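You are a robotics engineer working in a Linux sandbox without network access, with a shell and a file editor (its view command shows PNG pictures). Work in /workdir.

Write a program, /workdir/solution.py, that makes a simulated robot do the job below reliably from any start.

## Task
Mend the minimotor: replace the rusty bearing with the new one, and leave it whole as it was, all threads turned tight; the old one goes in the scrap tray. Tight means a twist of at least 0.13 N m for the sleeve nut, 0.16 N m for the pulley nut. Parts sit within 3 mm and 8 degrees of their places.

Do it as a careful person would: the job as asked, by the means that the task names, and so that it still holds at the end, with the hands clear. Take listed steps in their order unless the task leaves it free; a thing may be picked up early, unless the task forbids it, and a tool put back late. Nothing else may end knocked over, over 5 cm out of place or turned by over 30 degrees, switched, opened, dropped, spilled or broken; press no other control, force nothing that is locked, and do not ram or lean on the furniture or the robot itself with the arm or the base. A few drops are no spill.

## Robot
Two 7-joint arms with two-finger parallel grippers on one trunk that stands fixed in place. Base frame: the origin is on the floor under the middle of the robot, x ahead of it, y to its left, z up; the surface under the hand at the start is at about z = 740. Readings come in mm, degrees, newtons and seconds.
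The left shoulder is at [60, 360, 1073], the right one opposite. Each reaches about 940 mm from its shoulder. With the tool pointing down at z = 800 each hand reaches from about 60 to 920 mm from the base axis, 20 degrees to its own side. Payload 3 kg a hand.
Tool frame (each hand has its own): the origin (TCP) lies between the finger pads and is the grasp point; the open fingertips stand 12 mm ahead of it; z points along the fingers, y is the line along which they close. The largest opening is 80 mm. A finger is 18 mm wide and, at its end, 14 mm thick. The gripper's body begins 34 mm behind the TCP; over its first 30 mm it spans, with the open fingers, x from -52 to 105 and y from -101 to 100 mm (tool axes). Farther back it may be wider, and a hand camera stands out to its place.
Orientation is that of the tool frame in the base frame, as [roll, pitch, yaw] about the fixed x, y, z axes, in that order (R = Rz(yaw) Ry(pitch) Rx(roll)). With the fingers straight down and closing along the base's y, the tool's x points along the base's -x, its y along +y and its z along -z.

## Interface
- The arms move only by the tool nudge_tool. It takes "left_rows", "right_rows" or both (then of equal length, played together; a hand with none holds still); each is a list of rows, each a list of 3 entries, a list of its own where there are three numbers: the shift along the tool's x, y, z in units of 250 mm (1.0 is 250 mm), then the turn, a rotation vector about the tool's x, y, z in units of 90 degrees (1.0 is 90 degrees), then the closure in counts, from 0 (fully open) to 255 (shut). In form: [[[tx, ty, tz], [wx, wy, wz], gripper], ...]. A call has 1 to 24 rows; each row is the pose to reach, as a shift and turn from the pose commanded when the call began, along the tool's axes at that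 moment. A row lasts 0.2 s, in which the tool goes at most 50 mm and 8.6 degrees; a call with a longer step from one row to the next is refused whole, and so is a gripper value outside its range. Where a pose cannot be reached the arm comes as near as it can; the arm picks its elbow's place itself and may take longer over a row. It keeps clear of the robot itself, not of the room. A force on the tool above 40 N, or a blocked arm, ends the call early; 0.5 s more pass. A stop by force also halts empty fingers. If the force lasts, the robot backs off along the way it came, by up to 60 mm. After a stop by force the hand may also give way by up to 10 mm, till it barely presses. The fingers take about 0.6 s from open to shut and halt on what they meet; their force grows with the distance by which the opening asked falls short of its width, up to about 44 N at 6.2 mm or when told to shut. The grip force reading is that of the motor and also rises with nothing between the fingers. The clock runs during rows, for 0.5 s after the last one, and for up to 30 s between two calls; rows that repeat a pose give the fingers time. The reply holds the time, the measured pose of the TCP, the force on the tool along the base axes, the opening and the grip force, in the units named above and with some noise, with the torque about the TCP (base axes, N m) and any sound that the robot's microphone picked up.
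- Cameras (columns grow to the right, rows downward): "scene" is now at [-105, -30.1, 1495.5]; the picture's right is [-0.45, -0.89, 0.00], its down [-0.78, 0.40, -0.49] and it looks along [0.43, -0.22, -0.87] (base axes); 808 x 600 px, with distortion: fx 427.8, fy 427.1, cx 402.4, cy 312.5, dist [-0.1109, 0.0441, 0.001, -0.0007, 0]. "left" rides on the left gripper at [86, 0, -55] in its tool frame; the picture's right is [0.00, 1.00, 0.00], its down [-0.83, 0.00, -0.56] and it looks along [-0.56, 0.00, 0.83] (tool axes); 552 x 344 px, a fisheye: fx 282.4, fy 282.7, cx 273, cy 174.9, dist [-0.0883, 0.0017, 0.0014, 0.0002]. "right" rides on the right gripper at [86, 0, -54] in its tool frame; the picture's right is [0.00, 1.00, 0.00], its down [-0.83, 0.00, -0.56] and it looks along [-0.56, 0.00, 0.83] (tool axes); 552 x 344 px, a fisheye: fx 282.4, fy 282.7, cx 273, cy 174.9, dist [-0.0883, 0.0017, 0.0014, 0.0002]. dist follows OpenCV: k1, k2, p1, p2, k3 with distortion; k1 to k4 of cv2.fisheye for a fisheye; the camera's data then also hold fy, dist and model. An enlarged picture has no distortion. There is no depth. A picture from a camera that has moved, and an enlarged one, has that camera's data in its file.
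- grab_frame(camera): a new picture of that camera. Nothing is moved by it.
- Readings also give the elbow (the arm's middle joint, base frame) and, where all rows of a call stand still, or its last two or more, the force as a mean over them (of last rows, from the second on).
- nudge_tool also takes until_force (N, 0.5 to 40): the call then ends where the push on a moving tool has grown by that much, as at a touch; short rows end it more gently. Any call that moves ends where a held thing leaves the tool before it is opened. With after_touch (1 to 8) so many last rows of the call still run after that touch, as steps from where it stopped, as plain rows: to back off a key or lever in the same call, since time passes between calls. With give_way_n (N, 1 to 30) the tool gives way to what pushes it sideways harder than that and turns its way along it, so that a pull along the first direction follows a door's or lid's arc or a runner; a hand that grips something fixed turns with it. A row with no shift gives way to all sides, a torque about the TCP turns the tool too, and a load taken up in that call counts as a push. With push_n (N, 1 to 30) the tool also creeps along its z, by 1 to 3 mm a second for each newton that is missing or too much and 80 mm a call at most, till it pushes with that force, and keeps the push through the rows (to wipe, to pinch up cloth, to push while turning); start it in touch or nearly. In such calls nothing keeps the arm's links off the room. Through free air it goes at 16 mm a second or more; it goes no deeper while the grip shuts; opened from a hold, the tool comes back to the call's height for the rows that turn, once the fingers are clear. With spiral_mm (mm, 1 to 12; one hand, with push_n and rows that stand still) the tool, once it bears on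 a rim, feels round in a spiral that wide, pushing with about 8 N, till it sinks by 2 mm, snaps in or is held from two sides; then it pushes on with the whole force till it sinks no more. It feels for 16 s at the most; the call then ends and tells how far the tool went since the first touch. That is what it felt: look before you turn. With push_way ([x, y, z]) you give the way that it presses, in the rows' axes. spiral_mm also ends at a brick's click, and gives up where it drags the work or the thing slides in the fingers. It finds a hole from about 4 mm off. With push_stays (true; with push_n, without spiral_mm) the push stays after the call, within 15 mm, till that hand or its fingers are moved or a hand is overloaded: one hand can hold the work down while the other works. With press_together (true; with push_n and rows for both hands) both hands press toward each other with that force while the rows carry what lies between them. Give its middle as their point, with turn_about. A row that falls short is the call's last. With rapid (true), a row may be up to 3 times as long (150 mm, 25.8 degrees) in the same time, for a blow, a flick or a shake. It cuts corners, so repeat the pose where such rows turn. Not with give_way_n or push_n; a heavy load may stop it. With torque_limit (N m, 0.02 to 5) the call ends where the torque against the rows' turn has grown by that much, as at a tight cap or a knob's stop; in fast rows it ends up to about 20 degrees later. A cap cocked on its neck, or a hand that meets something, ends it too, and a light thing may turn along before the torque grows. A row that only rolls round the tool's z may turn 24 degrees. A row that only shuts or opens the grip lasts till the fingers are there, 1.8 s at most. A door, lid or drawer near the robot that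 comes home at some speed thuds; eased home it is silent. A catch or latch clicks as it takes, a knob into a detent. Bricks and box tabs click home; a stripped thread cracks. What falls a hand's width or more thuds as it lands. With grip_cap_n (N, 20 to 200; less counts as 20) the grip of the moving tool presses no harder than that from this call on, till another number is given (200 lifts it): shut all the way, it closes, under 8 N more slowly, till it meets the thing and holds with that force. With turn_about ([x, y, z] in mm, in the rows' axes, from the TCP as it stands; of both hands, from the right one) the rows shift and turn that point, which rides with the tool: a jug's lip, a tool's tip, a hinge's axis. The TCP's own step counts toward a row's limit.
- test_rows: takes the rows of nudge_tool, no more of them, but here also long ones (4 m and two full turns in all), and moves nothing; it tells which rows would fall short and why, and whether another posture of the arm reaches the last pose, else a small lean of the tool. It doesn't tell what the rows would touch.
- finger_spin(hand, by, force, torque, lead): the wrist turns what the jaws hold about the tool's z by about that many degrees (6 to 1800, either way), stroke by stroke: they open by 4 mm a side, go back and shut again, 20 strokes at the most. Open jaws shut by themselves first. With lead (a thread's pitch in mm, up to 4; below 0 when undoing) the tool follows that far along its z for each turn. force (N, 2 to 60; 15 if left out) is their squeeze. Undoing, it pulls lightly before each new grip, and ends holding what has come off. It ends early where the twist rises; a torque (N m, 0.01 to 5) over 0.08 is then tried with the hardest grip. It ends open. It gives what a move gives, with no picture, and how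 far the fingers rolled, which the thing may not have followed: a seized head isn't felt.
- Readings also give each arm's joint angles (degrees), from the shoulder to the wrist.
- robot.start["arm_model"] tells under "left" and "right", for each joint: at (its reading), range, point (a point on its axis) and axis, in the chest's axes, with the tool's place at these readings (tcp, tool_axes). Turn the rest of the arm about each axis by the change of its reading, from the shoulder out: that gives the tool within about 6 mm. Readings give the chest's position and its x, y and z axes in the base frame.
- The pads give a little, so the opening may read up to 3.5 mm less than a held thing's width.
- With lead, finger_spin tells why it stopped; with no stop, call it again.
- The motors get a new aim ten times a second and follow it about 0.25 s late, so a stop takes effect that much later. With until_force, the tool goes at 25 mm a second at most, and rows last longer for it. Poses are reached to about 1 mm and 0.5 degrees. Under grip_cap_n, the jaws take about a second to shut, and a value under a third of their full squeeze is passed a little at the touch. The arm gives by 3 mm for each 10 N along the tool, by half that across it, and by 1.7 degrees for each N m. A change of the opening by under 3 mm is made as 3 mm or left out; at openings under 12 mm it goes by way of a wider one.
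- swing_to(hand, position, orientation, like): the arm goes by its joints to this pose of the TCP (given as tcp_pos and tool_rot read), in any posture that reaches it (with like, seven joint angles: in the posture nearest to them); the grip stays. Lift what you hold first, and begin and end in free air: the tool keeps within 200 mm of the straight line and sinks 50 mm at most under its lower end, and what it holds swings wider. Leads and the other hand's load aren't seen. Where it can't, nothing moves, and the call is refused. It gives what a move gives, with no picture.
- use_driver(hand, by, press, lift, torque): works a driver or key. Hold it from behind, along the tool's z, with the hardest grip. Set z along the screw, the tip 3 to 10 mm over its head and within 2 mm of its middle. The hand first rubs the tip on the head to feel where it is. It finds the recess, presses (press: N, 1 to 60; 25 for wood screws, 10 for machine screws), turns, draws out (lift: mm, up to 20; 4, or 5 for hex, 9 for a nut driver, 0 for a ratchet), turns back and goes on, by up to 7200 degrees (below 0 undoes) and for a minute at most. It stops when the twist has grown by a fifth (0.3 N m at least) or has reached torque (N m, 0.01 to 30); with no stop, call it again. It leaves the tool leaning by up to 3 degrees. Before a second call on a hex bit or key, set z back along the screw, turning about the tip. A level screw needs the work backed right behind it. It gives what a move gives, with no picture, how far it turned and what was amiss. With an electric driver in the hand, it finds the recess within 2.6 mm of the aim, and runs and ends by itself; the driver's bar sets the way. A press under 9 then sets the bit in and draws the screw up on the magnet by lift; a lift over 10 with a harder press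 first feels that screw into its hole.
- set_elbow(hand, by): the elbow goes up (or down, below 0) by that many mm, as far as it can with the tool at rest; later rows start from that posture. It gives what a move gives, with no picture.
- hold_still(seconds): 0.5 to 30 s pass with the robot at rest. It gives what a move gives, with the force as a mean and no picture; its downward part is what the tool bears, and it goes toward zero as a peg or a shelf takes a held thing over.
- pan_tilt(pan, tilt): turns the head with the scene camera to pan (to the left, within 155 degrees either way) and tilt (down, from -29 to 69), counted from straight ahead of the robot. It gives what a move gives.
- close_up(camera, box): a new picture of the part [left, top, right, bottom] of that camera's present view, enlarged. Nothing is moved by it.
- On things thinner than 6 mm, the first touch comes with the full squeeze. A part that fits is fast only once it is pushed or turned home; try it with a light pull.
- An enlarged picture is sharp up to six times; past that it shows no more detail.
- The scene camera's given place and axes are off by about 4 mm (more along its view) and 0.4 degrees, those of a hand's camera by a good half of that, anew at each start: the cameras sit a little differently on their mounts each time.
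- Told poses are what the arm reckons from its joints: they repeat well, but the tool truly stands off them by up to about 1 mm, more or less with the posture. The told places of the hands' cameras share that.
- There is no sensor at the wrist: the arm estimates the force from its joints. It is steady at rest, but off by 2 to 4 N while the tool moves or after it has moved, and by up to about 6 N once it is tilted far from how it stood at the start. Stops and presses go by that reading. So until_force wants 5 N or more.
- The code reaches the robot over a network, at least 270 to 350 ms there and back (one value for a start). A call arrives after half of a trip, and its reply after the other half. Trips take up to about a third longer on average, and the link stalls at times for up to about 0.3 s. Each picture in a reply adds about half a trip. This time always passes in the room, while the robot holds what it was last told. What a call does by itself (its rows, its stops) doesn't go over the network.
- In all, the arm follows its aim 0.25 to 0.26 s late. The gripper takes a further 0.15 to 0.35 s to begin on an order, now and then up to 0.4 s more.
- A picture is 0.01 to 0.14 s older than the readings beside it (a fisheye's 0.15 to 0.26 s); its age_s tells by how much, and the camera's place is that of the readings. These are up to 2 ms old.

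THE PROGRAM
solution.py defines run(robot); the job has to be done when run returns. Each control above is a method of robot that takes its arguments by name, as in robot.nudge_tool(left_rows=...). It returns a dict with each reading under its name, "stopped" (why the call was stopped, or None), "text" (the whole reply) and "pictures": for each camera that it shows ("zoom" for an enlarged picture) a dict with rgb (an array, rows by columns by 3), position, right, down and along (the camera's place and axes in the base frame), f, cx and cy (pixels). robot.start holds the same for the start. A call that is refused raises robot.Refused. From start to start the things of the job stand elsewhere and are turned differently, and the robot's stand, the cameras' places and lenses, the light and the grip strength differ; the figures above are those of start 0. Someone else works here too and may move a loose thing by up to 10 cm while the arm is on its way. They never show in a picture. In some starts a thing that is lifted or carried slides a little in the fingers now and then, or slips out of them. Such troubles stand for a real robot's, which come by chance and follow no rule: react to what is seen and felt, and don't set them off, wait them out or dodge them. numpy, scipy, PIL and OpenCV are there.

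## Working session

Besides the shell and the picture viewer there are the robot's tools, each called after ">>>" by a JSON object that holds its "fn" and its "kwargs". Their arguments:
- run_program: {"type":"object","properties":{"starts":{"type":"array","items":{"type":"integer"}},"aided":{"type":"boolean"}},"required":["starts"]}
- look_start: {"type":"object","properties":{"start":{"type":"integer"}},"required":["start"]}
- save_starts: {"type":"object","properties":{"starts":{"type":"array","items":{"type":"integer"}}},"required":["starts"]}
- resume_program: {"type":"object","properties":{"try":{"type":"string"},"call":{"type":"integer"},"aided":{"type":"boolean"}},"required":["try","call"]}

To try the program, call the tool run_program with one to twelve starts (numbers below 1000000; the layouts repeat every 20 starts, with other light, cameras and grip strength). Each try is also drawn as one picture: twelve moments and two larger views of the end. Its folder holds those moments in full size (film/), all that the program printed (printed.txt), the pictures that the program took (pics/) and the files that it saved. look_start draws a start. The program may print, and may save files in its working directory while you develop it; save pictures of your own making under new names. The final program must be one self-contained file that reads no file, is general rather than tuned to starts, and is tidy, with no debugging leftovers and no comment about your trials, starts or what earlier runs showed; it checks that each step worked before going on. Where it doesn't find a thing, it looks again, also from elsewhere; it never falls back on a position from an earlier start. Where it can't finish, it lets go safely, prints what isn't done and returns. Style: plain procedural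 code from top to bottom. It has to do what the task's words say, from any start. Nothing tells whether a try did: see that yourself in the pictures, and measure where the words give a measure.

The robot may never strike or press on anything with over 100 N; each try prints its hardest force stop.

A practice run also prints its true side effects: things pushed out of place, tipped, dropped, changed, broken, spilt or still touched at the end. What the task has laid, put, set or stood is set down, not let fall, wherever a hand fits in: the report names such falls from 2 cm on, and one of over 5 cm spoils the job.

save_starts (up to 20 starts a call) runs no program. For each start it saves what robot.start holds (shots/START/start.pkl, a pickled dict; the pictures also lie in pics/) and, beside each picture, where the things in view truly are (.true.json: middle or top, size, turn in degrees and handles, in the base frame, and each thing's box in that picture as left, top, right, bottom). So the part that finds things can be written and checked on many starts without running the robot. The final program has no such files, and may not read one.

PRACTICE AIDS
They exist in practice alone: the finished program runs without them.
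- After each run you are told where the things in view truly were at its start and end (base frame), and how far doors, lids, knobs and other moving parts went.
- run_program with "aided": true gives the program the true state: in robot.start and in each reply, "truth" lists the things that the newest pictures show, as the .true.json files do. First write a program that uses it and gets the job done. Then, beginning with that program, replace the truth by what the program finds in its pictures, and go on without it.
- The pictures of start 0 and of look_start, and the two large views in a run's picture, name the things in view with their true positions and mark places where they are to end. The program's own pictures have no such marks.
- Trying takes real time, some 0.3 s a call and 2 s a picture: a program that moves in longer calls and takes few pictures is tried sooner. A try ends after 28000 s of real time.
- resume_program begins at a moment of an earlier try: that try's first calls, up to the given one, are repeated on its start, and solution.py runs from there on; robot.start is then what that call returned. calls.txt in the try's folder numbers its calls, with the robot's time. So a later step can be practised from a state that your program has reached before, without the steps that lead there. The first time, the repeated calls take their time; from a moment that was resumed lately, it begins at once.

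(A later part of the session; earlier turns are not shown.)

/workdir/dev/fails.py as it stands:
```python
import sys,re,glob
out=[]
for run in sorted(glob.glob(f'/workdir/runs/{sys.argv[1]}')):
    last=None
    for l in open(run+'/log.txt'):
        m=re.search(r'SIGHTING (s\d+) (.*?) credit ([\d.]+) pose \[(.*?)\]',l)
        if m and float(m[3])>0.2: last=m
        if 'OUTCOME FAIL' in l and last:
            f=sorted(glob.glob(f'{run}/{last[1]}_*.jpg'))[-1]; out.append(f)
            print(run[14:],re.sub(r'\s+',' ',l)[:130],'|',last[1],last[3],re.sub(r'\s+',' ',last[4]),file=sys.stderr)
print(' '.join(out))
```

```bash
cd /workdir && ls runs | tail -15 && python3 dev/fails.py '039*' | head -100
```

```text
037_start70
037_start73
038_start70
039_start203
039_start204
039_start205
039_start206
039_start207
039_start209
039_start210
039_start211
039_start212
039_start213
039_start215
039_start218
/workdir/runs/039_start203/s024_024.jpg /workdir/runs/039_start203/s173_173.jpg /workdir/runs/039_start206/s201_201.jpg /workdir/runs/039_start209/s192_192.jpg /workdir/runs/039_start213/s105_105.jpg /workdir/runs/039_start218/s041_041.jpg /workdir/runs/039_start218/s041_041.jpg039_start203  81 188.2 OUTCOME FAIL pulley nut from call 40 there is no room for the hand at the pulley nut  | s024 0.48  608.66 172.2 753.91 -132.96 90.45 57.81
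039_start203 1116 1990.7 OUTCOME FAIL pulley nut from call 1116 there is no room for the hand at the pulley nut  | s173 0.52 420.87 373.07 757. 0. 0. 0. 
039_start206  927 1642.5 OUTCOME FAIL rusty bearing from call 387 the hand doesn't get at the rusty bearing  | s201 0.22 419.88 116.96 777. -0.42 90. -0.42
039_start209 1307 2344.5 OUTCOME FAIL pulley nut from call 1187 the pulley nut isn't to be found  | s192 0.68 599.77 455.87 757. 134.92 0. 0. 
039_start213  687 1290.0 OUTCOME FAIL end shield from call 534 there is no room for the hand at the end shield  | s105 0.22 601.57 320.05 772.71 125. 178.27 130.25
039_start218  484 936.9 OUTCOME FAIL right sleeve nut from call 243 there is no room for the hand at the right sleeve nut  | s041 0.39  472.94 199.48 757. -119.97 0. 0. 
039_start218  875 1436.4 OUTCOME FAIL rusty bearing from call 511 the rusty bearing isn't to be found  | s041 0.39  472.94 199.48 757. -119.97 0. 0. 
```

```bash
cd /workdir && sed -n 1,420p dev/main.py
```

```text
"""Mend the minimotor: strip it, swap the rusty bearing for the new one and build it up again.

The left hand takes the motor apart and parks the parts on the board; the right hand changes the
bearing. A part that gets away is looked for, stood up again if need be, and taken anew.

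Lengths are in mm, angles in degrees. A hand's pose is [x, y, z, yaw, lean]. A thing's pose is
[x, y, z] of the middle of its foot, its turn about its own axis, its tilt, and that tilt's heading.
"""
import cv2
import numpy as np
from scipy.optimize import least_squares
from scipy.spatial.transform import Rotation

# ---------------------------------------------------------------- the kit's dimensions

BOARD_THICKNESS = 17
BOARD_TOP = 740.0 + BOARD_THICKNESS
BOARD_SIZE = (270, 660)
BOARD_TO_MOTOR = 10               # the motor's axis lies so far beyond the board's middle
TRAY_SIZE = (100, 120)
TRAY_RIM, TRAY_FLOOR = 22, 4      # heights from here on count from the board's top
BODY_TOP, SHAFT_TOP, STUD_TOP, STUD_RADIUS = 106, 179, 128, 45
PEGS = [(-92, 130, 2.2, 12), (-92, 182, 2.2, 12), (-98, 240, 3.6, 9), (60, 280, 5.6, 9)]   # x, y, radius, height
TRAVEL = BOARD_TOP + 230          # at this height the fingers clear the motor
SWING = TRAVEL + 70               # the same for a move by the joints, which may dip
NEAREST = 230                     # the hands look no nearer to the trunk than this
ELBOW_ROOM = 586                  # a joint farther than this to the motor's right is too near the wall
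LEAN = 42                         # keeps the palm off the shaft when gripping low on it
PLAY = 10.5                       # the open jaws are so much wider than what they take
YAW_STEPS = range(-270, 271, 15)
UP = np.array([0.0, 0.0, 1.0])
RESTS = (0, 79, 90, 180)          # the tilts at which the parts can lie on level ground

# Profiles as (radius, height), round the section from the bore's foot.
NUT = [(4.3, 0), (7, 0), (7, 3.5), (13.8, 3.5), (13.8, 14.5), (4.6, 14.5), (4.3, 14.2)]
PULLEY = [(6.6, 0), (28.1, 0), (28.1, 1.4), (20, 7), (28.1, 12.6), (28.1, 14.1), (14, 14.1), (14, 23.1),
          (13.5, 23.8), (6.6, 23.8)]
COLLAR = [(6.6, 0), (12.1, 0), (12.1, 11.6), (11.8, 12), (7.5, 12), (6.6, 11.1)]
SLEEVE = [(2.8, 0), (5.9, 0), (5.9, 19.9), (9.8, 19.9), (9.8, 32), (3.15, 32), (2.8, 31.6)]
SHIELD = [(9.2, 27), (21, 27), (21, 0), (25, 0), (25, 6), (55.4, 6), (55.4, 12.2), (54.6, 14), (25.1, 14),
          (25.1, 30.4), (24.1, 32), (9.2, 32)]
BEARING = [(8.75, 1), (9.7, 0), (20, 0), (20, 12), (16.6, 12), (12.2, 12), (9.7, 12), (8.7, 11.4)]
VENTS = [(39.05 * np.cos(a), 39.05 * np.sin(a), 4.3)
         for a in np.radians([-54, -27, 0, 27, 54, 126, 153, 180, 207, 234])]
STUD_HOLES = [(0, STUD_RADIUS, 3.3), (0, -STUD_RADIUS, 3.3)]


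def make_parts():
    """The parts in the order in which they come off.

    home: the foot's place on the motor; mouth: the foot's height where it first meets a close fit;
    park: its place on the board; key: if it has a right turn, the angle after which that repeats.
    In the usual grip the TCP is `hold` over the foot, the hand stands at `yaw` and `lean`, and the
    jaws read `width`; waist is the height and width for other grips, stem the same for a toppled part.
    A nut rises by `thread` on its thread, needs `turn` degrees to run down it, and gets `stroke` degrees
    from one twist of the wrist.
    tint is the logarithm of red and of blue against green; a two_faced part looks the same upside down,
    so `up` keeps track of where its top points; a sighting with the credit `sure` ends a search.
    """
    sleeve = dict(shape=SLEEVE, mouth=STUD_TOP, hold=35.5, yaw=-30, width=18.7, waist=(27, 18.7), stem=(4, 10.7),
                  pitch=0.8, thread=5, turn=2200, stroke=120, tight=0.13, sure=0.28)
    bearing = dict(shape=BEARING, home=(0, 0, 108), mouth=130, hold=17, yaw=-60, lean=LEAN, width=39,
                   waist=(8, 39), two_faced=True, hand="right")
    parts = {
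        "pulley nut": dict(shape=NUT, home=(0, 0, 167), mouth=SHAFT_TOP, park=(100, 250), hold=15, yaw=30,
                           width=26.7, waist=(10, 26.7), pitch=1.25, thread=8, turn=2160, stroke=240, tight=0.16,
                           tint=(0.2, -0.76)),
        "pulley": dict(shape=PULLEY, home=(0, 0, 142), mouth=167, park=(-35, 280), hold=28, yaw=0,
                       width=27.5, waist=(7, 55), key=360),
        "collar": dict(shape=COLLAR, home=(0, 0, 130), mouth=167, park=(25, 240), hold=17.5, yaw=-90,
                       width=23, waist=(8, 23), two_faced=True, tint=(0.37, -0.58)),
        "left sleeve nut": dict(sleeve, home=(0, STUD_RADIUS, 112), park=(-30, 205)),
        "right sleeve nut": dict(sleeve, home=(0, -STUD_RADIUS, 112), park=(-35, 145)),
        "end shield": dict(shape=SHIELD, holes=VENTS + STUD_HOLES, home=(0, 0, 98), mouth=152, park=(55, 150),
                           hold=31.5, yaw=60, lean=LEAN, width=49.6, waist=(31.5, 49.6), key=180),
        "rusty bearing": dict(bearing, tint=(0.24, -0.19)),
        "new bearing": dict(bearing, blue=True),
    }
    usual = dict(hand="left", lean=0, thread=0, tint=(-0.02, -0.02), sure=0.22, up=UP, at=None)
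    return {name: {**usual, **part, "name": name, "missed": []} for name, part in parts.items()}


class Trouble(Exception):
    """A step didn't work."""


class OutOfReach(Trouble):
    """The arm fell short of a pose, or was stopped on its way."""


class Lost(Trouble):
    """A part isn't in the fingers, or not where it should be."""


# ---------------------------------------------------------------- geometry

def about(axis, angle):
    return cv2.Rodrigues(np.radians(np.multiply(axis, angle, dtype=float)))[0]


def turned(angle):
    return about([0, 0, 1], angle)


def bearing_of(vector):
    return np.degrees(np.arctan2(vector[1], vector[0]))


def tool_axes(pose):
    """Fingers down; at yaw 0 the camera is on the robot's side, and a lean brings it on top."""
    return turned(pose[3]) @ about([0, 1, 0], pose[4]) @ np.diag([-1.0, 1.0, -1.0])


def thing_axes(pose):
    return turned(pose[5]) @ about([0, 1, 0], pose[4]) @ turned(pose[3] - pose[5])


def thing_pose(foot, axes):
    x, y, z = axes[:, 2]
    tilt, heading = bearing_of([z, np.hypot(x, y)]), bearing_of([x, y])
    return np.r_[foot, bearing_of(axes[:, 0] @ thing_axes([0, 0, 0, 0, tilt, heading])), tilt, heading]


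def upright(x, y, z, turn=0.0):
    return np.array([x, y, z, turn, 0, 0], float)


def nudged(pose, by):
    """A thing's pose shifted along the base's axes and turned about its own."""
    return thing_pose(pose[:3] + by[:3], thing_axes(pose) @ about(by[3:], 1))


def wrapped(angle, period=360):
    return (angle + period / 2) % period - period / 2


def shifted(pose, by):
    return np.r_[pose[:3] + by, pose[3:]]


def raised(pose, by):
    return shifted(pose, [0, 0, by])


def at_height(pose, z):
    return raised(pose, z - pose[2])


def apart(pose, other):
    return np.linalg.norm(pose[:2] - other[:2])


def spot(frame, x, y, z=0.0):
    """The pose of a place given in the axes of the motor, the board or the tray."""
    return shifted(frame, turned(frame[3]) @ [x, y, z])


def seen_from(frame, points):
    return (points - frame[:3]) @ thing_axes(frame)


def grid(reach, step, first=(1, 0, 0), second=(0, 1, 0)):
    line = np.arange(-reach, reach + step / 2, step)
    return line[:, None, None] * np.array(first) + line[None, :, None] * np.array(second)


def height_of(part):
    return max(z for _, z in part["shape"])


def radius_of(part):
    return max(r for r, _ in part["shape"])


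def size_of(part):
    """The radius of the ball round a part."""
    return np.hypot(radius_of(part), height_of(part) / 2)


def on_axis(pose, height):
    return pose[:3] + height * thing_axes(pose)[:, 2]


def middle_of(part, pose):
    return on_axis(pose, height_of(part) / 2)


def centred(part, middle, axes):
    return thing_pose(middle - axes[:, 2] * height_of(part) / 2, axes)


def turned_over(part, pose):
    return centred(part, middle_of(part, pose), thing_axes(pose) @ about([1, 0, 0], 180))


def lowest(part, pose):
    tilt = np.radians(pose[4])
    return pose[2] + min(z * np.cos(tilt) - r * np.sin(tilt) for r, z in part["shape"])


# ---------------------------------------------------------------- moving a hand

def make_hand(robot, name, side):
    hand = dict(name=name, side=side, opening=80, holds=None, lens=np.zeros(6), arm=robot.start["arm_model"][name],
                chest=np.array(robot.start["chest position"]))
    take_readings(hand, robot.start)
    hand["aim"] = hand["tcp"], hand["axes"]
    camera = as_picture(robot.start["pictures"][name])
    hand["mount"] = dict(camera, position=(camera["position"] - hand["tcp"]) @ hand["axes"],
                         axes=hand["axes"].T @ camera["axes"])
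    return hand


def take_readings(hand, reply):
    name = hand["name"]
    hand.update(tcp=np.array(reply[name + "_tcp_pos"], float), width=reply[name + "_width"],
                axes=Rotation.from_euler("xyz", reply[name + "_tool_rot"], degrees=True).as_matrix(),
                squeeze=reply[name + "_grip_force"], joints=reply[name + "_joint angles"])


def azimuth(hand, place):
    return bearing_of(place[:2] - hand["arm"]["point"][0][:2])


def arm_at(hand, joints):
    """The joints' places and axes, the TCP and the tool's axes at these joint angles."""
    arm, shift, turn, places, axes = hand["arm"], hand["chest"], np.eye(3), [], []
    for point, axis, angle in zip(arm["point"], arm["axis"], np.subtract(joints, arm["at"])):
        places.append(shift + turn @ point)
        axes.append(turn @ axis)
        turn = turn @ about(axis, angle)
        shift = places[-1] - turn @ point
    return np.array(places), np.array(axes), shift + turn @ arm["tcp"], turn @ np.transpose(arm["tool_axes"])


def postures(hand, poses, joints=None):
    """The joint angles with which the arm will follow these poses, for it turns its joints as little as it can."""
    path = [np.array(joints or hand["joints"], float)]
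    for pose in np.repeat(poses, 2, axis=0):
        places, axes, tcp, tool = arm_at(hand, path[-1])
        off = np.r_[(pose[:3] - tcp) / 300, Rotation.from_matrix(tool_axes(pose) @ tool.T).as_rotvec()]
        change = np.degrees(np.linalg.pinv(np.c_[np.cross(axes, tcp - places) / 300, axes].T, 1e-3) @ off)
        path.append(np.clip(path[-1] + change / max(1, np.abs(change).max() / 15), *np.transpose(hand["arm"]["range"])))
    return path


def easy_posture(hand, pose):
    """The joint angles for a pose with the elbow up and the arm untwisted."""
    heading = azimuth(hand, pose)
    roughly = [-hand["side"] * heading, 0, 0, 130, 0, 60, hand["side"] * (pose[3] - heading)]
    return postures(hand, [pose] * 6, roughly)[-1]


def clears_wall(hand, path, margin=0):
    """Whether the arm keeps off the wall in these postures, or at least comes no nearer to it."""
    now, *then = (arm_at(hand, joints)[0][2:, 1].min() for joints in [hand["joints"], *path])
    return min(then) > min(hand["wall"] + margin, now - 2)


def pose_of(hand):
    """The commanded pose; the wrist's angles tell which way round the yaw is wound."""
    (tcp, axes), (twist, bend, wrist) = hand["aim"], hand["joints"][4:]
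    wound = azimuth(hand, tcp) + hand["side"] * (wrist + twist * np.cos(np.radians(bend)))
    return np.r_[tcp, wound + wrapped(bearing_of(axes[:, 1]) - 90 - wound), bearing_of([-axes[2, 2], axes[2, 0]])]


def in_units(hand, rows):
    """Rows of (shift, turn, opening) in mm and degrees as the robot takes them."""
    return {hand["name"] + "_rows": [
        [[float(s) / 250 for s in shift], [float(t) / 90 for t in turn], int(round(255 * (1 - opening / 80)))]
        for shift, turn, opening in rows]}


def play(robot, hand, rows, **options):
    """Run rows and keep track of the commanded pose, from which the next rows will count."""
    reply = robot.nudge_tool(**in_units(hand, rows), **options)
    take_readings(hand, reply)
    shift, turn, hand["opening"] = rows[-1]
    tcp, axes = hand["aim"]
    tcp, axes = tcp + axes @ shift, axes @ about(turn, 1)
    off = np.r_[hand["tcp"] - tcp, Rotation.from_matrix(hand["axes"] @ axes.T).as_rotvec(degrees=True)]
    if "spiral_mm" not in options:
        off = np.where(np.abs(off) > 1, off, 0.5 * off)
    hand["aim"] = tcp + off[:3], about(off[3:], 1) @ axes
    if hand["holds"] and not grips(hand):
        part, hand["holds"] = hand["holds"], None
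        raise Lost(f"the {part['name']} slipped out")
    return reply


def grips(hand):
    return hand["squeeze"] > 10 and abs(hand["width"] - hand["gauge"]) < 2.5


def still(hand, count):
    return [(np.zeros(3), np.zeros(3), hand["opening"])] * count


def line_to(start, goal, step, turn_step=8):
    count = max(np.linalg.norm(goal[:3] - start[:3]) / step, np.linalg.norm(goal[3:] - start[3:]) / turn_step)
    return list(np.linspace(start, goal, int(count) + 2)[1:])


def rows_for(hand, poses):
    """The rows that lead through these poses; their turn goes on past half a circle without a jump."""
    (tcp, axes), rows = hand["aim"], []
    for pose in poses:
        turn = Rotation.from_matrix(axes.T @ tool_axes(pose)).as_rotvec(degrees=True)
        if rows and np.linalg.norm(turn - rows[-1][1]) > 180:
            turn *= 1 - 360 / np.linalg.norm(turn)
        rows.append(((pose[:3] - tcp) @ axes, turn, hand["opening"]))
    return rows


def slide(robot, hand, goal, step, **options):
    """Go straight towards a pose; tells whether that ended early, as at a touch."""
    poses = line_to(pose_of(hand), goal, step)
    for done in range(0, len(poses), 20):
        part_way = (poses + [goal])[done:done + 20]
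        if done and np.linalg.norm(hand["tcp"] - poses[done - 1][:3]) > 5:
            break
        if play(robot, hand, rows_for(hand, part_way), **options)["stopped"]:
            return True
    return False


def move(robot, hand, goal, step=35):
    """Go straight to a pose through free air."""
    for _ in range(3):
        if not clears_wall(hand, postures(hand, line_to(pose_of(hand), goal, 35))):
            raise OutOfReach(f"the {hand['name']} arm would touch the wall")
        if slide(robot, hand, goal, step):
            raise OutOfReach(f"the {hand['name']} hand was stopped on its way")
        if np.linalg.norm(hand["tcp"] - goal[:3]) < 3:
            return
    raise OutOfReach(f"the {hand['name']} hand doesn't reach {np.round(goal[:3])}")


def route(hand, goal):
    """Up, across and down; what is held upright goes no higher than it must to clear the shaft."""
    start, level = pose_of(hand), TRAVEL
    if apart(goal, start) < 10 and np.abs(goal[3:] - start[3:]).max() < 10:
        return [goal]
    if hand["holds"] and held_as_usual(hand):
        level = BOARD_TOP + SHAFT_TOP + 8 + max(16, start[2] - held_pose(hand)[2])
    rise = [at_height(start, level)] if start[2] < level - 2 else []
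    return rise + ([at_height(goal, level), goal] if goal[2] < level else [goal])


def swing_over(robot, hand, goal):
    """Go by the joints to high over a pose, into the easy posture."""
    goal = at_height(goal, max(goal[2], SWING))
    top, like = at_height(pose_of(hand), goal[2]), easy_posture(hand, goal)
    if not clears_wall(hand, np.linspace(postures(hand, line_to(pose_of(hand), top, 35))[-1], like, 12)):
        return
    slide(robot, hand, top, 20)
    angles = Rotation.from_matrix(tool_axes(goal)).as_euler("xyz", degrees=True)
    try:
        reply = robot.swing_to(hand=hand["name"], position=goal[:3].tolist(), orientation=angles.tolist(),
                               like=like.tolist())
    except robot.Refused:
        return
    take_readings(hand, reply)
    hand["aim"] = hand["tcp"], hand["axes"]


def travel(robot, hand, goal):
    """Go to a pose by the route; an arm that has wound itself up, or falls short on the way, swings there."""
    if abs(hand["joints"][2]) > 75 and not hand["holds"] and apart(goal, hand["tcp"]) > 20:
        swing_over(robot, hand, goal)
    try:
        for pose in route(hand, goal):
            move(robot, hand, pose, 20 if hand["holds"] else 35)
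    except OutOfReach:
        swing_over(robot, hand, goal)
        for pose in route(hand, goal):
            move(robot, hand, pose, 20)


def wrist_allows(hand, pose):
    return abs((pose[3] - azimuth(hand, pose)) * hand["side"] + 45) < 157


def reaches(robot, hand, goal):
    """Whether the arm gets to a pose, and has room to spare on the route or after a swing."""
    poses = [pose_of(hand)]
    for corner in route(hand, goal):
        poses += list(np.linspace(poses[-1], corner, 17)[1:])
    if not any(clears_wall(hand, path, 14)
               for path in (postures(hand, poses), [easy_posture(hand, at_height(goal, SWING))])):
        return False
    return "fall short" not in robot.test_rows(**in_units(hand, rows_for(hand, poses[2::2])))["text"]


def set_jaws(robot, hand, opening):
    if opening != hand["opening"]:
        play(robot, hand, [(np.zeros(3), np.zeros(3), opening)])


def open_jaws(robot, hand):
    hand["holds"] = None
    set_jaws(robot, hand, hand["gauge"] + PLAY)


def stand_by(robot, job, hand):
    """Wait beyond the board's end, out of the other hand's way and short of the wall."""
    travel(robot, hand, np.array([560, job["board"][1] + 480 * hand["side"], TRAVEL + 130, 0, 0]))


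def note_grip(hand, pose):
    hand["grip"] = (pose[:3] - hand["tcp"]) @ hand["axes"], hand["axes"].T @ thing_axes(pose)


def held_pose(hand, pose=None):
    """The held part's pose: now, or with the hand at another pose."""
    tcp, tool = (hand["tcp"], hand["axes"]) if pose is None else (pose[:3], tool_axes(pose))
    foot, axes = hand["grip"]
    return thing_pose(tcp + tool @ foot, tool @ axes)
```

```bash
cd /workdir && sed -n 420,900p dev/main.py
```

```text
def pose_for(hand, place):
    """The hand's pose that stands the held part upright at a place, turned as the place is if it has a key."""
    part, (foot, axes) = hand["holds"], hand["grip"]
    pose = np.array([0, 0, 0, place[3] + part["yaw"], bearing_of([-axes[2, 2], axes[0, 2]])])
    if "key" in part:
        pose[3] += wrapped(place[3] - held_pose(hand, pose)[3], part["key"])
    return shifted(pose, place[:3] - tool_axes(pose) @ foot)


def held_as_usual(hand):
    part = hand["holds"]
    x, y, z, yaw, lean = pose_for(hand, upright(0, 0, 0)) - [0, 0, part["hold"], part["yaw"], part["lean"]]
    return hand["gauge"] == part["width"] and np.hypot(x, y) < 4 and -3 < z < 8 and abs(yaw) < 25 and abs(lean) < 4.5


# ---------------------------------------------------------------- keeping the hand clear

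def filled(x0, x1, y0, y1, z0, z1):
    return np.mgrid[x0:x1:5j, y0:y1:11j, z0:z1:5j].reshape(3, -1).T


HAND_BODY = np.concatenate([filled(-20, 20, -101, 101, -60, -34), filled(-32, 32, -101, 101, -150, -60),
                            filled(-52, -30, -25, 25, -84, -44), filled(30, 85, -5, 5, -100, -68),
                            filled(-55, 55, -55, 55, -260, -105)])
CAMERA_BODY = filled(-13, 13, -13, 13, -25, 0)
FINGER = np.concatenate([filled(-9, 9, 0, 15, -8, 12), filled(-9, 9, 0, 26, -34, -8)])


def hand_points(hand, pose, width):
    """Points that fill the hand, with its jaws open for that width."""
    finger = FINGER + [0, (width + PLAY) / 2, 0]
    camera = CAMERA_BODY @ hand["mount"]["axes"].T + hand["mount"]["position"]
    return np.concatenate([HAND_BODY, camera, finger, finger * [1, -1, 1]]) @ tool_axes(pose).T + pose[:3]


def solids_of(part):
    """A solid is (pose, half length, half width, corner radius, height)."""
    return [] if part["at"] is None else [(part["at"], 0, 0, r, z) for r, z in part["shape"] if r > 9 and z > 0]


def obstacles(job, part, body_top=BODY_TOP):
    """The motor with its box and blocks, the pegs, the tray's walls and the other parts, as solids."""
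    board, tray = job["board"], job["tray"]
    solids = [(board, 0, 0, radius, height) for radius, height in ((56, body_top), (6.3, 167), (4, SHAFT_TOP))]
    solids += [(spot(board, 65, 0), 11, 19, 4, 92)]
    solids += [(spot(board + [0, 0, 0, turn, 0, 0], 64.5, 0), 5, 10, 4, 30) for turn in (45, 135, 225, 315)]
    solids += [(spot(board, x, y), 0, 0, radius, height) for x, y, radius, height in PEGS]
    x, y = np.divide(TRAY_SIZE, 2) - 1.5
    for s in (1, -1):
        solids += [(spot(board, 0, s * STUD_RADIUS), 0, 0, 3, STUD_TOP),
                   (spot(tray, s * x, 0), 0, y, 1.5, TRAY_RIM), (spot(tray, 0, s * y), x, 0, 1.5, TRAY_RIM)]
    others = [other for other in job["parts"].values() if other["name"] != part["name"]]
    return solids + [solid for other in others for solid in solids_of(other)]


def gap_to(solids, points):
    """About the least distance from the points to the solids; 0 or less for a point inside."""
    gaps = [np.inf]
    for pose, length, width, radius, height in solids:
        x, y, z = np.abs(seen_from(pose, points) - [0, 0, height / 2]).T
        gaps.append(np.maximum(np.hypot((x - length).clip(0), (y - width).clip(0)) - radius, z - height / 2).min())
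    return min(gaps)


def ground(job, points):
    """The height of the table, the board or the tray's floor under these points."""
    on_board = np.abs(seen_from(job["board"], points)[..., :2] + [BOARD_TO_MOTOR, 0]) < np.divide(BOARD_SIZE, 2)
    in_tray = np.abs(seen_from(job["tray"], points)[..., :2]) < np.divide(TRAY_SIZE, 2)
    return BOARD_TOP + np.where(in_tray.all(-1), TRAY_FLOOR, np.where(on_board.all(-1), 0, -BOARD_THICKNESS))


def clearance(job, part, pose, width):
    """The open hand's room, from the leaflet behind the board too; the ground and its own part may be nearer."""
    points = hand_points(job[part["hand"]], pose, width)
    x, y, z = seen_from(job["board"], points).T
    return min(np.max([155 + z / 2 - x, y - 160, z - 255], 0).min(), gap_to(obstacles(job, part), points),
               3 * (points[:, 2] - ground(job, points)).min(), 3 * gap_to(solids_of(part), points))


def best_choice(robot, job, part, choices, suits=lambda pose: True):
    """Of (cost, pose, width) choices the cheapest that has room, is in reach and suits; a tight one costs more.

    Returns its pose and width, or None for both.
    """
    hand, best, least = job[part["hand"]], (None, None), np.inf
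    for cost, pose, width in sorted(choices, key=lambda choice: choice[0]):
        if cost >= least:
            break
        gap = clearance(job, part, pose, width) if wrist_allows(hand, pose) else 0
        cost += 4 * max(0, 5.5 - gap)
        if gap > 1.5 and cost < least and reaches(robot, hand, pose) and suits(pose):
            best, least = (pose, width), cost
    return best


# ---------------------------------------------------------------- pictures

def as_picture(data, lens=np.zeros(6)):
    axes = np.stack([data["right"], data["down"], data["along"]], 1)
    return corrected(dict(data, position=np.array(data["position"]), axes=axes), lens)


def corrected(picture, lens):
    """The picture with its camera shifted and turned along its own axes."""
    return dict(picture, position=picture["position"] + picture["axes"] @ lens[:3],
                axes=picture["axes"] @ about(lens[3:], 1))


def project(picture, points):
    x, y, z = np.moveaxis((points - picture["position"]) @ picture["axes"], -1, 0)
    k = picture.get("dist")
    if picture.get("model") == "fisheye":
        radius = np.hypot(x, y) + 1e-9
        angle = np.arctan2(radius, z)
        scale = angle * np.polyval([k[3], k[2], k[1], k[0], 1], angle ** 2) / radius
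    else:
        z = np.maximum(z, 1e-3)
        scale = 1 / z if k is None else np.polyval([k[4], k[1], k[0], 1], (x * x + y * y) / z ** 2) / z
    return np.stack([picture["f"] * x * scale + picture["cx"],
                     picture.get("fy", picture["f"]) * y * scale + picture["cy"]], -1)


def sample(image, pixels):
    pixels = pixels.clip(-9, 9999).astype(np.float32)
    return cv2.remap(image, pixels[..., 0], pixels[..., 1], cv2.INTER_LINEAR)


def look(robot, hand, point, radius):
    """An enlarged picture of a ball round a point, from the hand's camera."""
    mount = hand["mount"]
    camera = corrected(dict(mount, position=hand["tcp"] + hand["axes"] @ mount["position"],
                            axes=hand["axes"] @ mount["axes"]), hand["lens"])
    size = np.array(mount["rgb"].shape[1::-1])
    half = int(np.clip(camera["f"] * radius / np.linalg.norm(point[:3] - camera["position"]), 50, size[1] / 2))
    u, v = (int(c) for c in np.clip(project(camera, point[:3]), half, size - half))
    reply = robot.close_up(camera=hand["name"], box=[u - half, v - half, u + half, v + half])
    return as_picture(reply["pictures"]["zoom"], hand["lens"])


def look_wide(robot, hand):
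    return as_picture(robot.grab_frame(camera=hand["name"])["pictures"][hand["name"]], hand["lens"])


def paint(picture, low, high, least):
    """1 where the hue lies between low and high, -1 where it is another, 0 where all is grey."""
    hue, saturation, value = cv2.split(cv2.cvtColor(cv2.blur(picture["rgb"], (3, 3)), cv2.COLOR_RGB2HSV))
    same = ((2.0 * hue - low) % 360 < high - low) & (saturation > least)
    return (np.where(same, 1, -1) * ((saturation > 30) & (value > 35))).astype(np.float32)


def find_oblong(picture, painted, size, middle, reach, turns):
    """The pose of a level oblong of one colour, and how well it fits (1 at best)."""
    step = max(size) / 80
    places = middle[:3] + grid(reach, step)
    plan = sample(painted, project(picture, places))
    cells, best = grid(0.75 * max(size), step), (None, 0)
    for turn in turns:
        out = (np.abs(cells @ turned(turn))[..., :2] - np.divide(size, 2)).max(-1) / step
        kernel = (np.clip(-out, -1, 1) * (np.abs(out) < 8)).astype(np.float32)
        score = cv2.filter2D(plan, -1, kernel / np.abs(kernel).sum(), borderType=cv2.BORDER_CONSTANT)
        if score.max() > best[1]:
            best = upright(*places.reshape(-1, 3)[score.argmax()], turn), score.max()
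    return best


# ---------------------------------------------------------------- fitting edge models to pictures

def rim(radius, z, x=0.0, y=0.0):
    """A level circle as edges, each a point and a direction."""
    angle = np.linspace(0, 2 * np.pi, int(np.clip(5 * radius, 16, 64)), endpoint=False)
    c, s, zero = np.cos(angle), np.sin(angle), 0 * angle
    return np.stack([np.stack([x + radius * c, y + radius * s, zero + z], 1), np.stack([-s, c, zero], 1)], 1)


def vent_rims(z):
    return np.concatenate([rim(r, z, x, y) for x, y, r in VENTS])


def placed(edges, pose):
    return edges @ thing_axes(pose).T + np.stack([pose[:3], np.zeros(3)])


def outline(picture, part, pose):
    """The edges of a turned part that the camera sees, in the part's own axes."""
    shape = np.array(part["shape"], float)
    eye = seen_from(pose, picture["position"])
    edges = [rim(r, z) for r, z in shape if r > 0] + [rim(r, 14, x, y) for x, y, r in part.get("holes", [])]
    distance, heading = np.hypot(*eye[:2]), np.arctan2(eye[1], eye[0])
    for (r, low), (next_r, high) in zip(shape, shape[1:]):
        if r == next_r and high > low + 2 and distance > r:
            for a in heading + np.arccos(r / distance) * np.array([-1, 1]):
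                edges.append([[[r * np.cos(a), r * np.sin(a), z], [0, 0, 1]] for z in np.arange(low + 0.5, high)])
    edges = np.concatenate(edges)
    solid = np.zeros((400, 640), np.uint8)
    cv2.fillPoly(solid, [np.round(10 * shape + [0, 10]).astype(np.int32)], 1)
    rays = eye - edges[:, 0]
    rays /= np.linalg.norm(rays, axis=1, keepdims=True)
    sight = edges[:, None, 0] + rays[:, None] * np.arange(0.3, 70, 0.5)[:, None]
    cells = 10 * np.stack([np.hypot(sight[..., 0], sight[..., 1]), sight[..., 2] + 1], -1)
    return edges[~sample(cv2.erode(solid, np.ones((3, 3))), cells).any(1)]


def plain(part):
    return dict(part, holes=[])


def contrast(picture, pixels, normals, blur):
    """The squared contrast across and along edges that would lie at these pixels."""
    layers = picture.setdefault("layers", {})
    if blur not in layers:
        image = cv2.GaussianBlur(np.log(picture["rgb"].astype(np.float32) + 25), (0, 0), blur)
        gx, gy = (cv2.Sobel(image, cv2.CV_32F, *way, scale=blur / 8) for way in ((1, 0), (0, 1)))
        layers[blur] = np.dstack([(gx * gx).mean(2), (gx * gy).mean(2), (gy * gy).mean(2)])
    xx, xy, yy = np.moveaxis(sample(layers[blur], pixels), -1, 0)
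    across = xx * normals[..., 0] ** 2 + 2 * xy * normals[..., 0] * normals[..., 1] + yy * normals[..., 1] ** 2
    return across, xx + yy - across


def edge_likeness(picture, pixels, normals, blur):
    """From 0 to 1, how clearly the picture has edges at these pixels with these normals."""
    across, along = contrast(picture, pixels, normals, blur)
    strength = np.sqrt(across + along + 1e-12)
    return (across - 3 * along).clip(0) / strength / (strength + 0.04)


def pixels_and_normals(picture, points, directions):
    pixels = project(picture, points)
    along = project(picture, points + 0.05 * directions) - pixels
    return pixels, along[..., ::-1] * [1, -1] / (np.linalg.norm(along, axis=-1, keepdims=True) + 1e-12)


def edge_scores(picture, edges, shifts):
    """How well the edges lie on the picture's at each shift."""
    return np.concatenate([
        edge_likeness(picture, *pixels_and_normals(picture, edges[:, 0] + chunk[:, None], edges[:, 1]), 2).mean(1)
        for chunk in np.array_split(shifts, len(shifts) // 2000 + 1)])


def nearest_edges(picture, edges, reach):
    """For each edge, the picture's edge within so many pixels, its normal and a weight."""
    pixels, normals = pixels_and_normals(picture, edges[:, 0], edges[:, 1])
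    steps = np.arange(-reach, reach + 0.01, 0.5)
    across, along = contrast(picture, pixels[:, None] + steps[:, None] * normals[:, None], normals[:, None], 1.2)
    strength = np.sqrt((across - 3 * along).clip(0))
    peaks = (strength[:, 1:-1] >= strength[:, :-2]) & (strength[:, 1:-1] > strength[:, 2:])
    k = (peaks * strength[:, 1:-1] * np.exp(-(steps[1:-1] / reach) ** 2)).argmax(1)
    i = np.arange(len(k))
    before, top, after = strength[i, k], strength[i, k + 1], strength[i, k + 2]
    found = peaks[i, k] & (top > 0.008)
    offsets = steps[k + 1] + found * 0.25 * (before - after) / np.minimum(before - 2 * top + after, -1e-9)
    return pixels + offsets[:, None] * normals, normals, found * top / (top + 0.03)


def adjust(views, values, spread):
    """Robust fit of values that lie within about a spread of 0; views(values) gives (picture, edges) pairs.

    Returns the values and the share of the edges that were met.
    """
    firmness = np.array(spread, float) ** -2
    for reach in (6, 4, 3):
        pixels, normals, weights = map(np.concatenate, zip(*[nearest_edges(p, e, reach) for p, e in views(values)]))
        misses = [((np.concatenate([project(p, e[:, 0]) for p, e in views(values + probe)]) - pixels) * normals).sum(1)
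                  for probe in 0.01 * np.eye(len(values) + 1, len(values), -1)]
        miss, slopes = misses[0], (np.array(misses[1:]) - misses[0]).T / 0.01
        change = np.zeros(len(values))
        for scale in (reach / 2, reach / 4, 0.7, 0.5, 0.5):
            trust = weights / (1 + ((miss + slopes @ change) / scale) ** 2) / 4
            change = -np.linalg.solve(slopes.T @ (slopes * trust[:, None]) + np.diag(firmness),
                                      slopes.T @ (trust * miss) + firmness * values)
        values = values + change
    return values, np.mean((np.abs(miss + slopes @ change) < 0.8) & (weights > 0))


def refine(views, guess, spread):
    """The pose near a guess at which the (picture, edges) pairs agree best, and the share of edges met."""
    by, met = adjust(lambda by: [(p, placed(e, nudged(guess, by))) for p, e in views], np.zeros(6), spread)
    return nudged(guess, by), met


def best_places(views, guesses, shifts):
    """The three shifted guesses, a little apart, at which the (picture, edges) pairs agree best."""
    shifts = shifts.reshape(-1, 3)
    scores = sum(np.array([edge_scores(picture, placed(edges[::len(edges) // 150 + 1], guess), shifts)
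                           for guess in guesses]) for picture, edges in views)
    places = []
    while len(places) < 3 and scores.max() > 0:
        i, k = np.unravel_index(scores.argmax(), scores.shape)
        places.append(shifted(guesses[i], shifts[k]))
        scores[:, np.linalg.norm(shifts - shifts[k], axis=1) < 1.2] = 0
    return places or guesses[:1]


def best_fit(fits):
    return max(fits, key=lambda fit: fit[1], default=(None, 0))


def match(picture, edges, guesses, shifts, spread):
    """Search round guessed poses and refine the best; returns the pose and the share of edges met."""
    views = [(picture, edges)]
    return best_fit(refine(views, place, spread) for place in best_places(views, guesses, shifts))


def spun(pose, turns):
    return [pose + [0, 0, 0, turn, 0, 0] for turn in turns]


def scan(picture, part, distance):
    """Try a part's outline, seen from every side, all over a picture.

    Returns, for each of the best few places, the poses that suit it best.
    """
    cell, pad = picture["f"] * size_of(part) / distance / 18, 22
    rows, columns = (int(size / cell) + 1 for size in picture["rgb"].shape[:2])
    pixels = cell * np.dstack(np.meshgrid(range(columns), range(rows)))
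    maps = [edge_likeness(picture, pixels, turned(a)[:2, 0], max(1.2, cell / 2)) for a in range(0, 180, 15)]
    maps = [np.pad((m + cv2.dilate(m, np.ones((3, 3)))).astype(np.float32), pad) for m in maps]
    ahead = picture["position"] + distance * picture["axes"][:, 2]
    scores, sides = [], []
    for tilt in range(0, 91 if "two_faced" in part else 181, 15):
        pose = centred(part, ahead, picture["axes"] @ about([0, 1, 0], 180 - tilt))
        edges = placed(outline(picture, plain(part), pose), pose)
        points, normals = pixels_and_normals(picture, *edges[::len(edges) // 120 + 1].transpose(1, 0, 2))
        for spin in range(0, 360, 15 if tilt % 180 else 360):
            cells = np.round((points - project(picture, ahead)) @ turned(spin)[:2, :2].T / cell + pad).astype(int)
            ways = np.round((bearing_of(normals.T) + spin) / 15).astype(int) % 12
            scores.append(sum(maps[k][v:v + rows, u:u + columns] for (u, v), k in zip(cells, ways)) / len(ways))
            sides.append(picture["axes"] @ turned(spin) @ about([0, 1, 0], 180 - tilt))
    scores, places = np.array(scores), []
    tops = scores.max(0)
    for _ in range(9):
        v, u = np.unravel_index(tops.argmax(), tops.shape)
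        cv2.circle(tops, (int(u), int(v)), 14, 0, -1)
        near = np.s_[max(0, v - 5):v + 6, max(0, u - 5):u + 6]
        local, poses = scores[:, near[0], near[1]].reshape(len(sides), -1), []
        for _ in range(5):
            i, k = np.unravel_index(local.argmax(), local.shape)
            x, y = (pixels[near].reshape(-1, 2)[k] - [picture["cx"], picture["cy"]]) / picture["f"]
            ray = picture["axes"] @ [x, y, 1]
            swing = about(np.cross(picture["axes"][:, 2], ray / np.linalg.norm(ray)), np.degrees(1))
            poses.append(centred(part, picture["position"] + distance * ray, swing @ sides[i]))
            local = local * (np.array(sides)[:, :, 2] @ sides[i][:, 2] < 0.8)[:, None]
        places.append(poses)
    return places


def agreement(picture, edges):
    """The share of edges met in the direction in which it is least, so that a straight line counts for nothing."""
    pixels, normals, weights = nearest_edges(picture, edges, 3)
    met = normals[(np.linalg.norm(pixels - project(picture, edges[:, 0]), axis=1) < 0.8) & (weights > 0)]
    return np.linalg.eigvals(np.linalg.solve(normals.T @ normals + np.eye(2), met.T @ met)).real.min()


def fit_freely(pictures, part, pose, sway=(8, 8)):
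    """A part's pose, free in place and tilt, as these pictures show it, and how well they agree with it."""
    for model in (plain(part), plain(part), part, part):
        if model.get("holes"):
            pose = with_turn(pictures[0], part, pose)
        views = [(picture, outline(picture, model, pose)) for picture in pictures]
        pose, _ = refine(views, pose, (5, 5, 5, *sway, 3 if model.get("holes") else 0.01))
    return pose, np.mean([agreement(picture, placed(edges, pose)) for picture, edges in views])


def mark_turn(picture, pose):
    """The pulley's turn as its white mark shows it, or None; at no turn the mark faces the robot."""
    angles = np.arange(-180, 180, 0.5)
    a, r = np.radians(angles), np.arange(17, 26)[:, None]
    ring = np.stack([-r * np.cos(a), -r * np.sin(a), 14 + 0 * r * a], -1)
    points = ring @ thing_axes(pose * [1, 1, 1, 0, 1, 1]).T + pose[:3]
    light = sample(picture["rgb"], project(picture, points)).mean(2).min(0)
    near = [np.roll(light, k) for k in range(-20, 21)]
    stands_out = np.mean(near[14:27], 0) - np.maximum(near[0], near[-1])
    if stands_out.max() < 25:
        return None
    off = wrapped(angles - angles[stands_out.argmax()])
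    return angles[stands_out.argmax()] + off[(np.abs(off) < 10) & (stands_out > stands_out.max() / 2)].mean()


def with_turn(picture, part, pose):
    """The pose turned as the shield's holes or the pulley's mark show."""
    if "holes" in part:
        return match(picture, outline(picture, part, pose), spun(pose, range(-90, 90, 2)), grid(1, 0.5), KEYED)[0]
    turn = mark_turn(picture, pose) if "key" in part else None
    return pose if turn is None else np.r_[pose[:3], turn, pose[4:]]


def surface(part, pose):
    corners = np.array(part["shape"])
    return np.concatenate([placed(rim(r, z), pose)[:, 0] for r, z in (corners + np.roll(corners, 1, 0)) / 2])


def tint_fits(picture, part, pose):
    """From 1 down to a quarter, how well the colour at a pose suits the part."""
    points = 0.85 * surface(part, pose) + 0.15 * middle_of(part, pose)
    red, green, blue = np.log(sample(picture["rgb"], project(picture, points[None]))[0].T + 10.0)
    off = np.linalg.norm(np.median([red - green, blue - green], 1) - part["tint"])
    return 0.5 ** np.clip((off - 0.13) / 0.1, 0, 2)


def is_blue(picture, pose):
    """Whether the new bearing's blue seal shows round a pose."""
    ring = placed(rim(14.4, 12 * (seen_from(pose, picture["position"])[2] > 6)), pose)[None, :, 0]
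    return np.mean(sample(paint(picture, 195, 255, 80), project(picture, ring)) > 0.5) > 0.4


# ---------------------------------------------------------------- finding things

LEVEL = (5, 5, 0.3, 0.01, 0.01, 0.01)     # how far a pose may stray: a round thing at a known height
KEYED = (5, 5, 0.3, 0.01, 0.01, 5)        # the same with a turn that shows
SEEN, SEEN_NEAR = 0.28, 0.35              # with a smaller share of its edges met, a thing isn't there
LIKELY = 0.16                             # the same for the agreement with a thing that may lie anyhow


def survey(robot):
    """The board and the tray, roughly, from the head's camera."""
    for pan, tilt in ((5, 50), (-20, 50), (30, 50), (5, 62), (5, 35)):
        robot.pan_tilt(pan=pan, tilt=tilt)
        picture = as_picture(robot.grab_frame(camera="scene")["pictures"]["scene"])
        board, fit = find_oblong(picture, paint(picture, 24, 64, 40), BOARD_SIZE,
                                 upright(500, 0, BOARD_TOP), 800, range(-44, 45, 2))
        if fit > 0.4:
            tray = find_tray(picture, board, 500)
            if tray is not None:
                return spot(board, BOARD_TO_MOTOR, 0), tray
    raise Trouble("the board with the motor and the tray isn't in sight")


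def find_tray(picture, near, reach):
    tray, fit = find_oblong(picture, paint(picture, -16, 14, 110), TRAY_SIZE,
                            at_height(near, BOARD_TOP + 0.7 * TRAY_RIM), reach, range(-90, 90, 5))
    return at_height(tray, BOARD_TOP) if fit > 0.35 else None


def calibrate(robot, hand, rough):
    """Look at the whole motor from all sides: that gives its pose and how the camera sits."""
    edges = np.concatenate([vent_rims(112), rim(13.8, 181.5), rim(9.8, 144, 0, STUD_RADIUS),
                            rim(9.8, 144, 0, -STUD_RADIUS)])
    pictures, seen = [], []
    for aside, height, wrist in ((0, 290, 20), (0, 230, 85), (0, 230, 20), (0, 230, -45), (0, 230, -110),
                                 (0, 230, -175), (70, 240, -100), (-70, 240, -60), (0, 290, -60)):
        yaw = azimuth(hand, rough) + hand["side"] * wrist
        travel(robot, hand, np.r_[rough[:3] + turned(yaw) @ [0, aside, height], yaw, 0])
        picture = look(robot, hand, raised(rough, 140), 80 if seen else 110)
        shifts = np.array([grid(8 if seen else 30, 0.7) + [0, 0, z] for z in (-3, 0, 3)])
        pose, met = match(picture, edges, spun(rough, (0,) if seen else (-3, 0, 3)), shifts, (5, 5, 5, 0.01, 0.01, 5))
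        if met > SEEN:
            pictures.append(picture)
            seen.append(project(picture, placed(edges, pose)[::8, 0]))
            rough = upright(*pose[:2], BOARD_TOP, pose[3]) if len(seen) == 1 else rough
    if len(seen) < 5:
        raise Trouble(f"the {hand['name']} camera doesn't make out the motor")

    def views(values):
        return [(corrected(p, values[:6]), placed(edges, rough + np.r_[values[6:], 0, 0])) for p in pictures]

    def misses(values):
        off = [(project(p, e[::8, 0]) - pixels).ravel() / 3 for (p, e), pixels in zip(views(values), seen)]
        return np.concatenate(off + [values / spread])

    spread = np.array([3, 3, 3, 0.3, 0.3, 0.3, 50, 50, 0.3, 10])
    values, met = adjust(views, least_squares(misses, np.zeros(10)).x, spread)
    if met < SEEN:
        raise Trouble(f"the {hand['name']} camera's views of the motor don't agree")
    hand["lens"], hand["motor"] = values[:6], rough + np.r_[values[6:], 0, 0]


def sight_motor(robot, job, hand, shield_on):
    """Measure the motor's pose anew, for it has a little play between its blocks and may turn with a nut."""
    if shield_on:
        edges, turns = vent_rims(112), range(-13, 14)
    else:
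        studs = [rim(r, z, 0, s * STUD_RADIUS) for s in (1, -1) for r, z in ((1.5, STUD_TOP), (2.5, STUD_TOP - 1))]
        edges, turns = np.concatenate(studs + [rim(r, 120) for r in (12.2, 16.6, 20)]), range(-5, 6)
    picture = look(robot, hand, raised(hand["motor"], 115), 65)
    pose, met = match(picture, edges, spun(hand["motor"], turns), grid(3, 0.3), (5, 5, 0.05, 0.01, 0.01, 5))
    if met > SEEN:
        hand["motor"] = upright(*pose[:4])
        job["right"]["motor"][3] = pose[3]
    return met > SEEN
```

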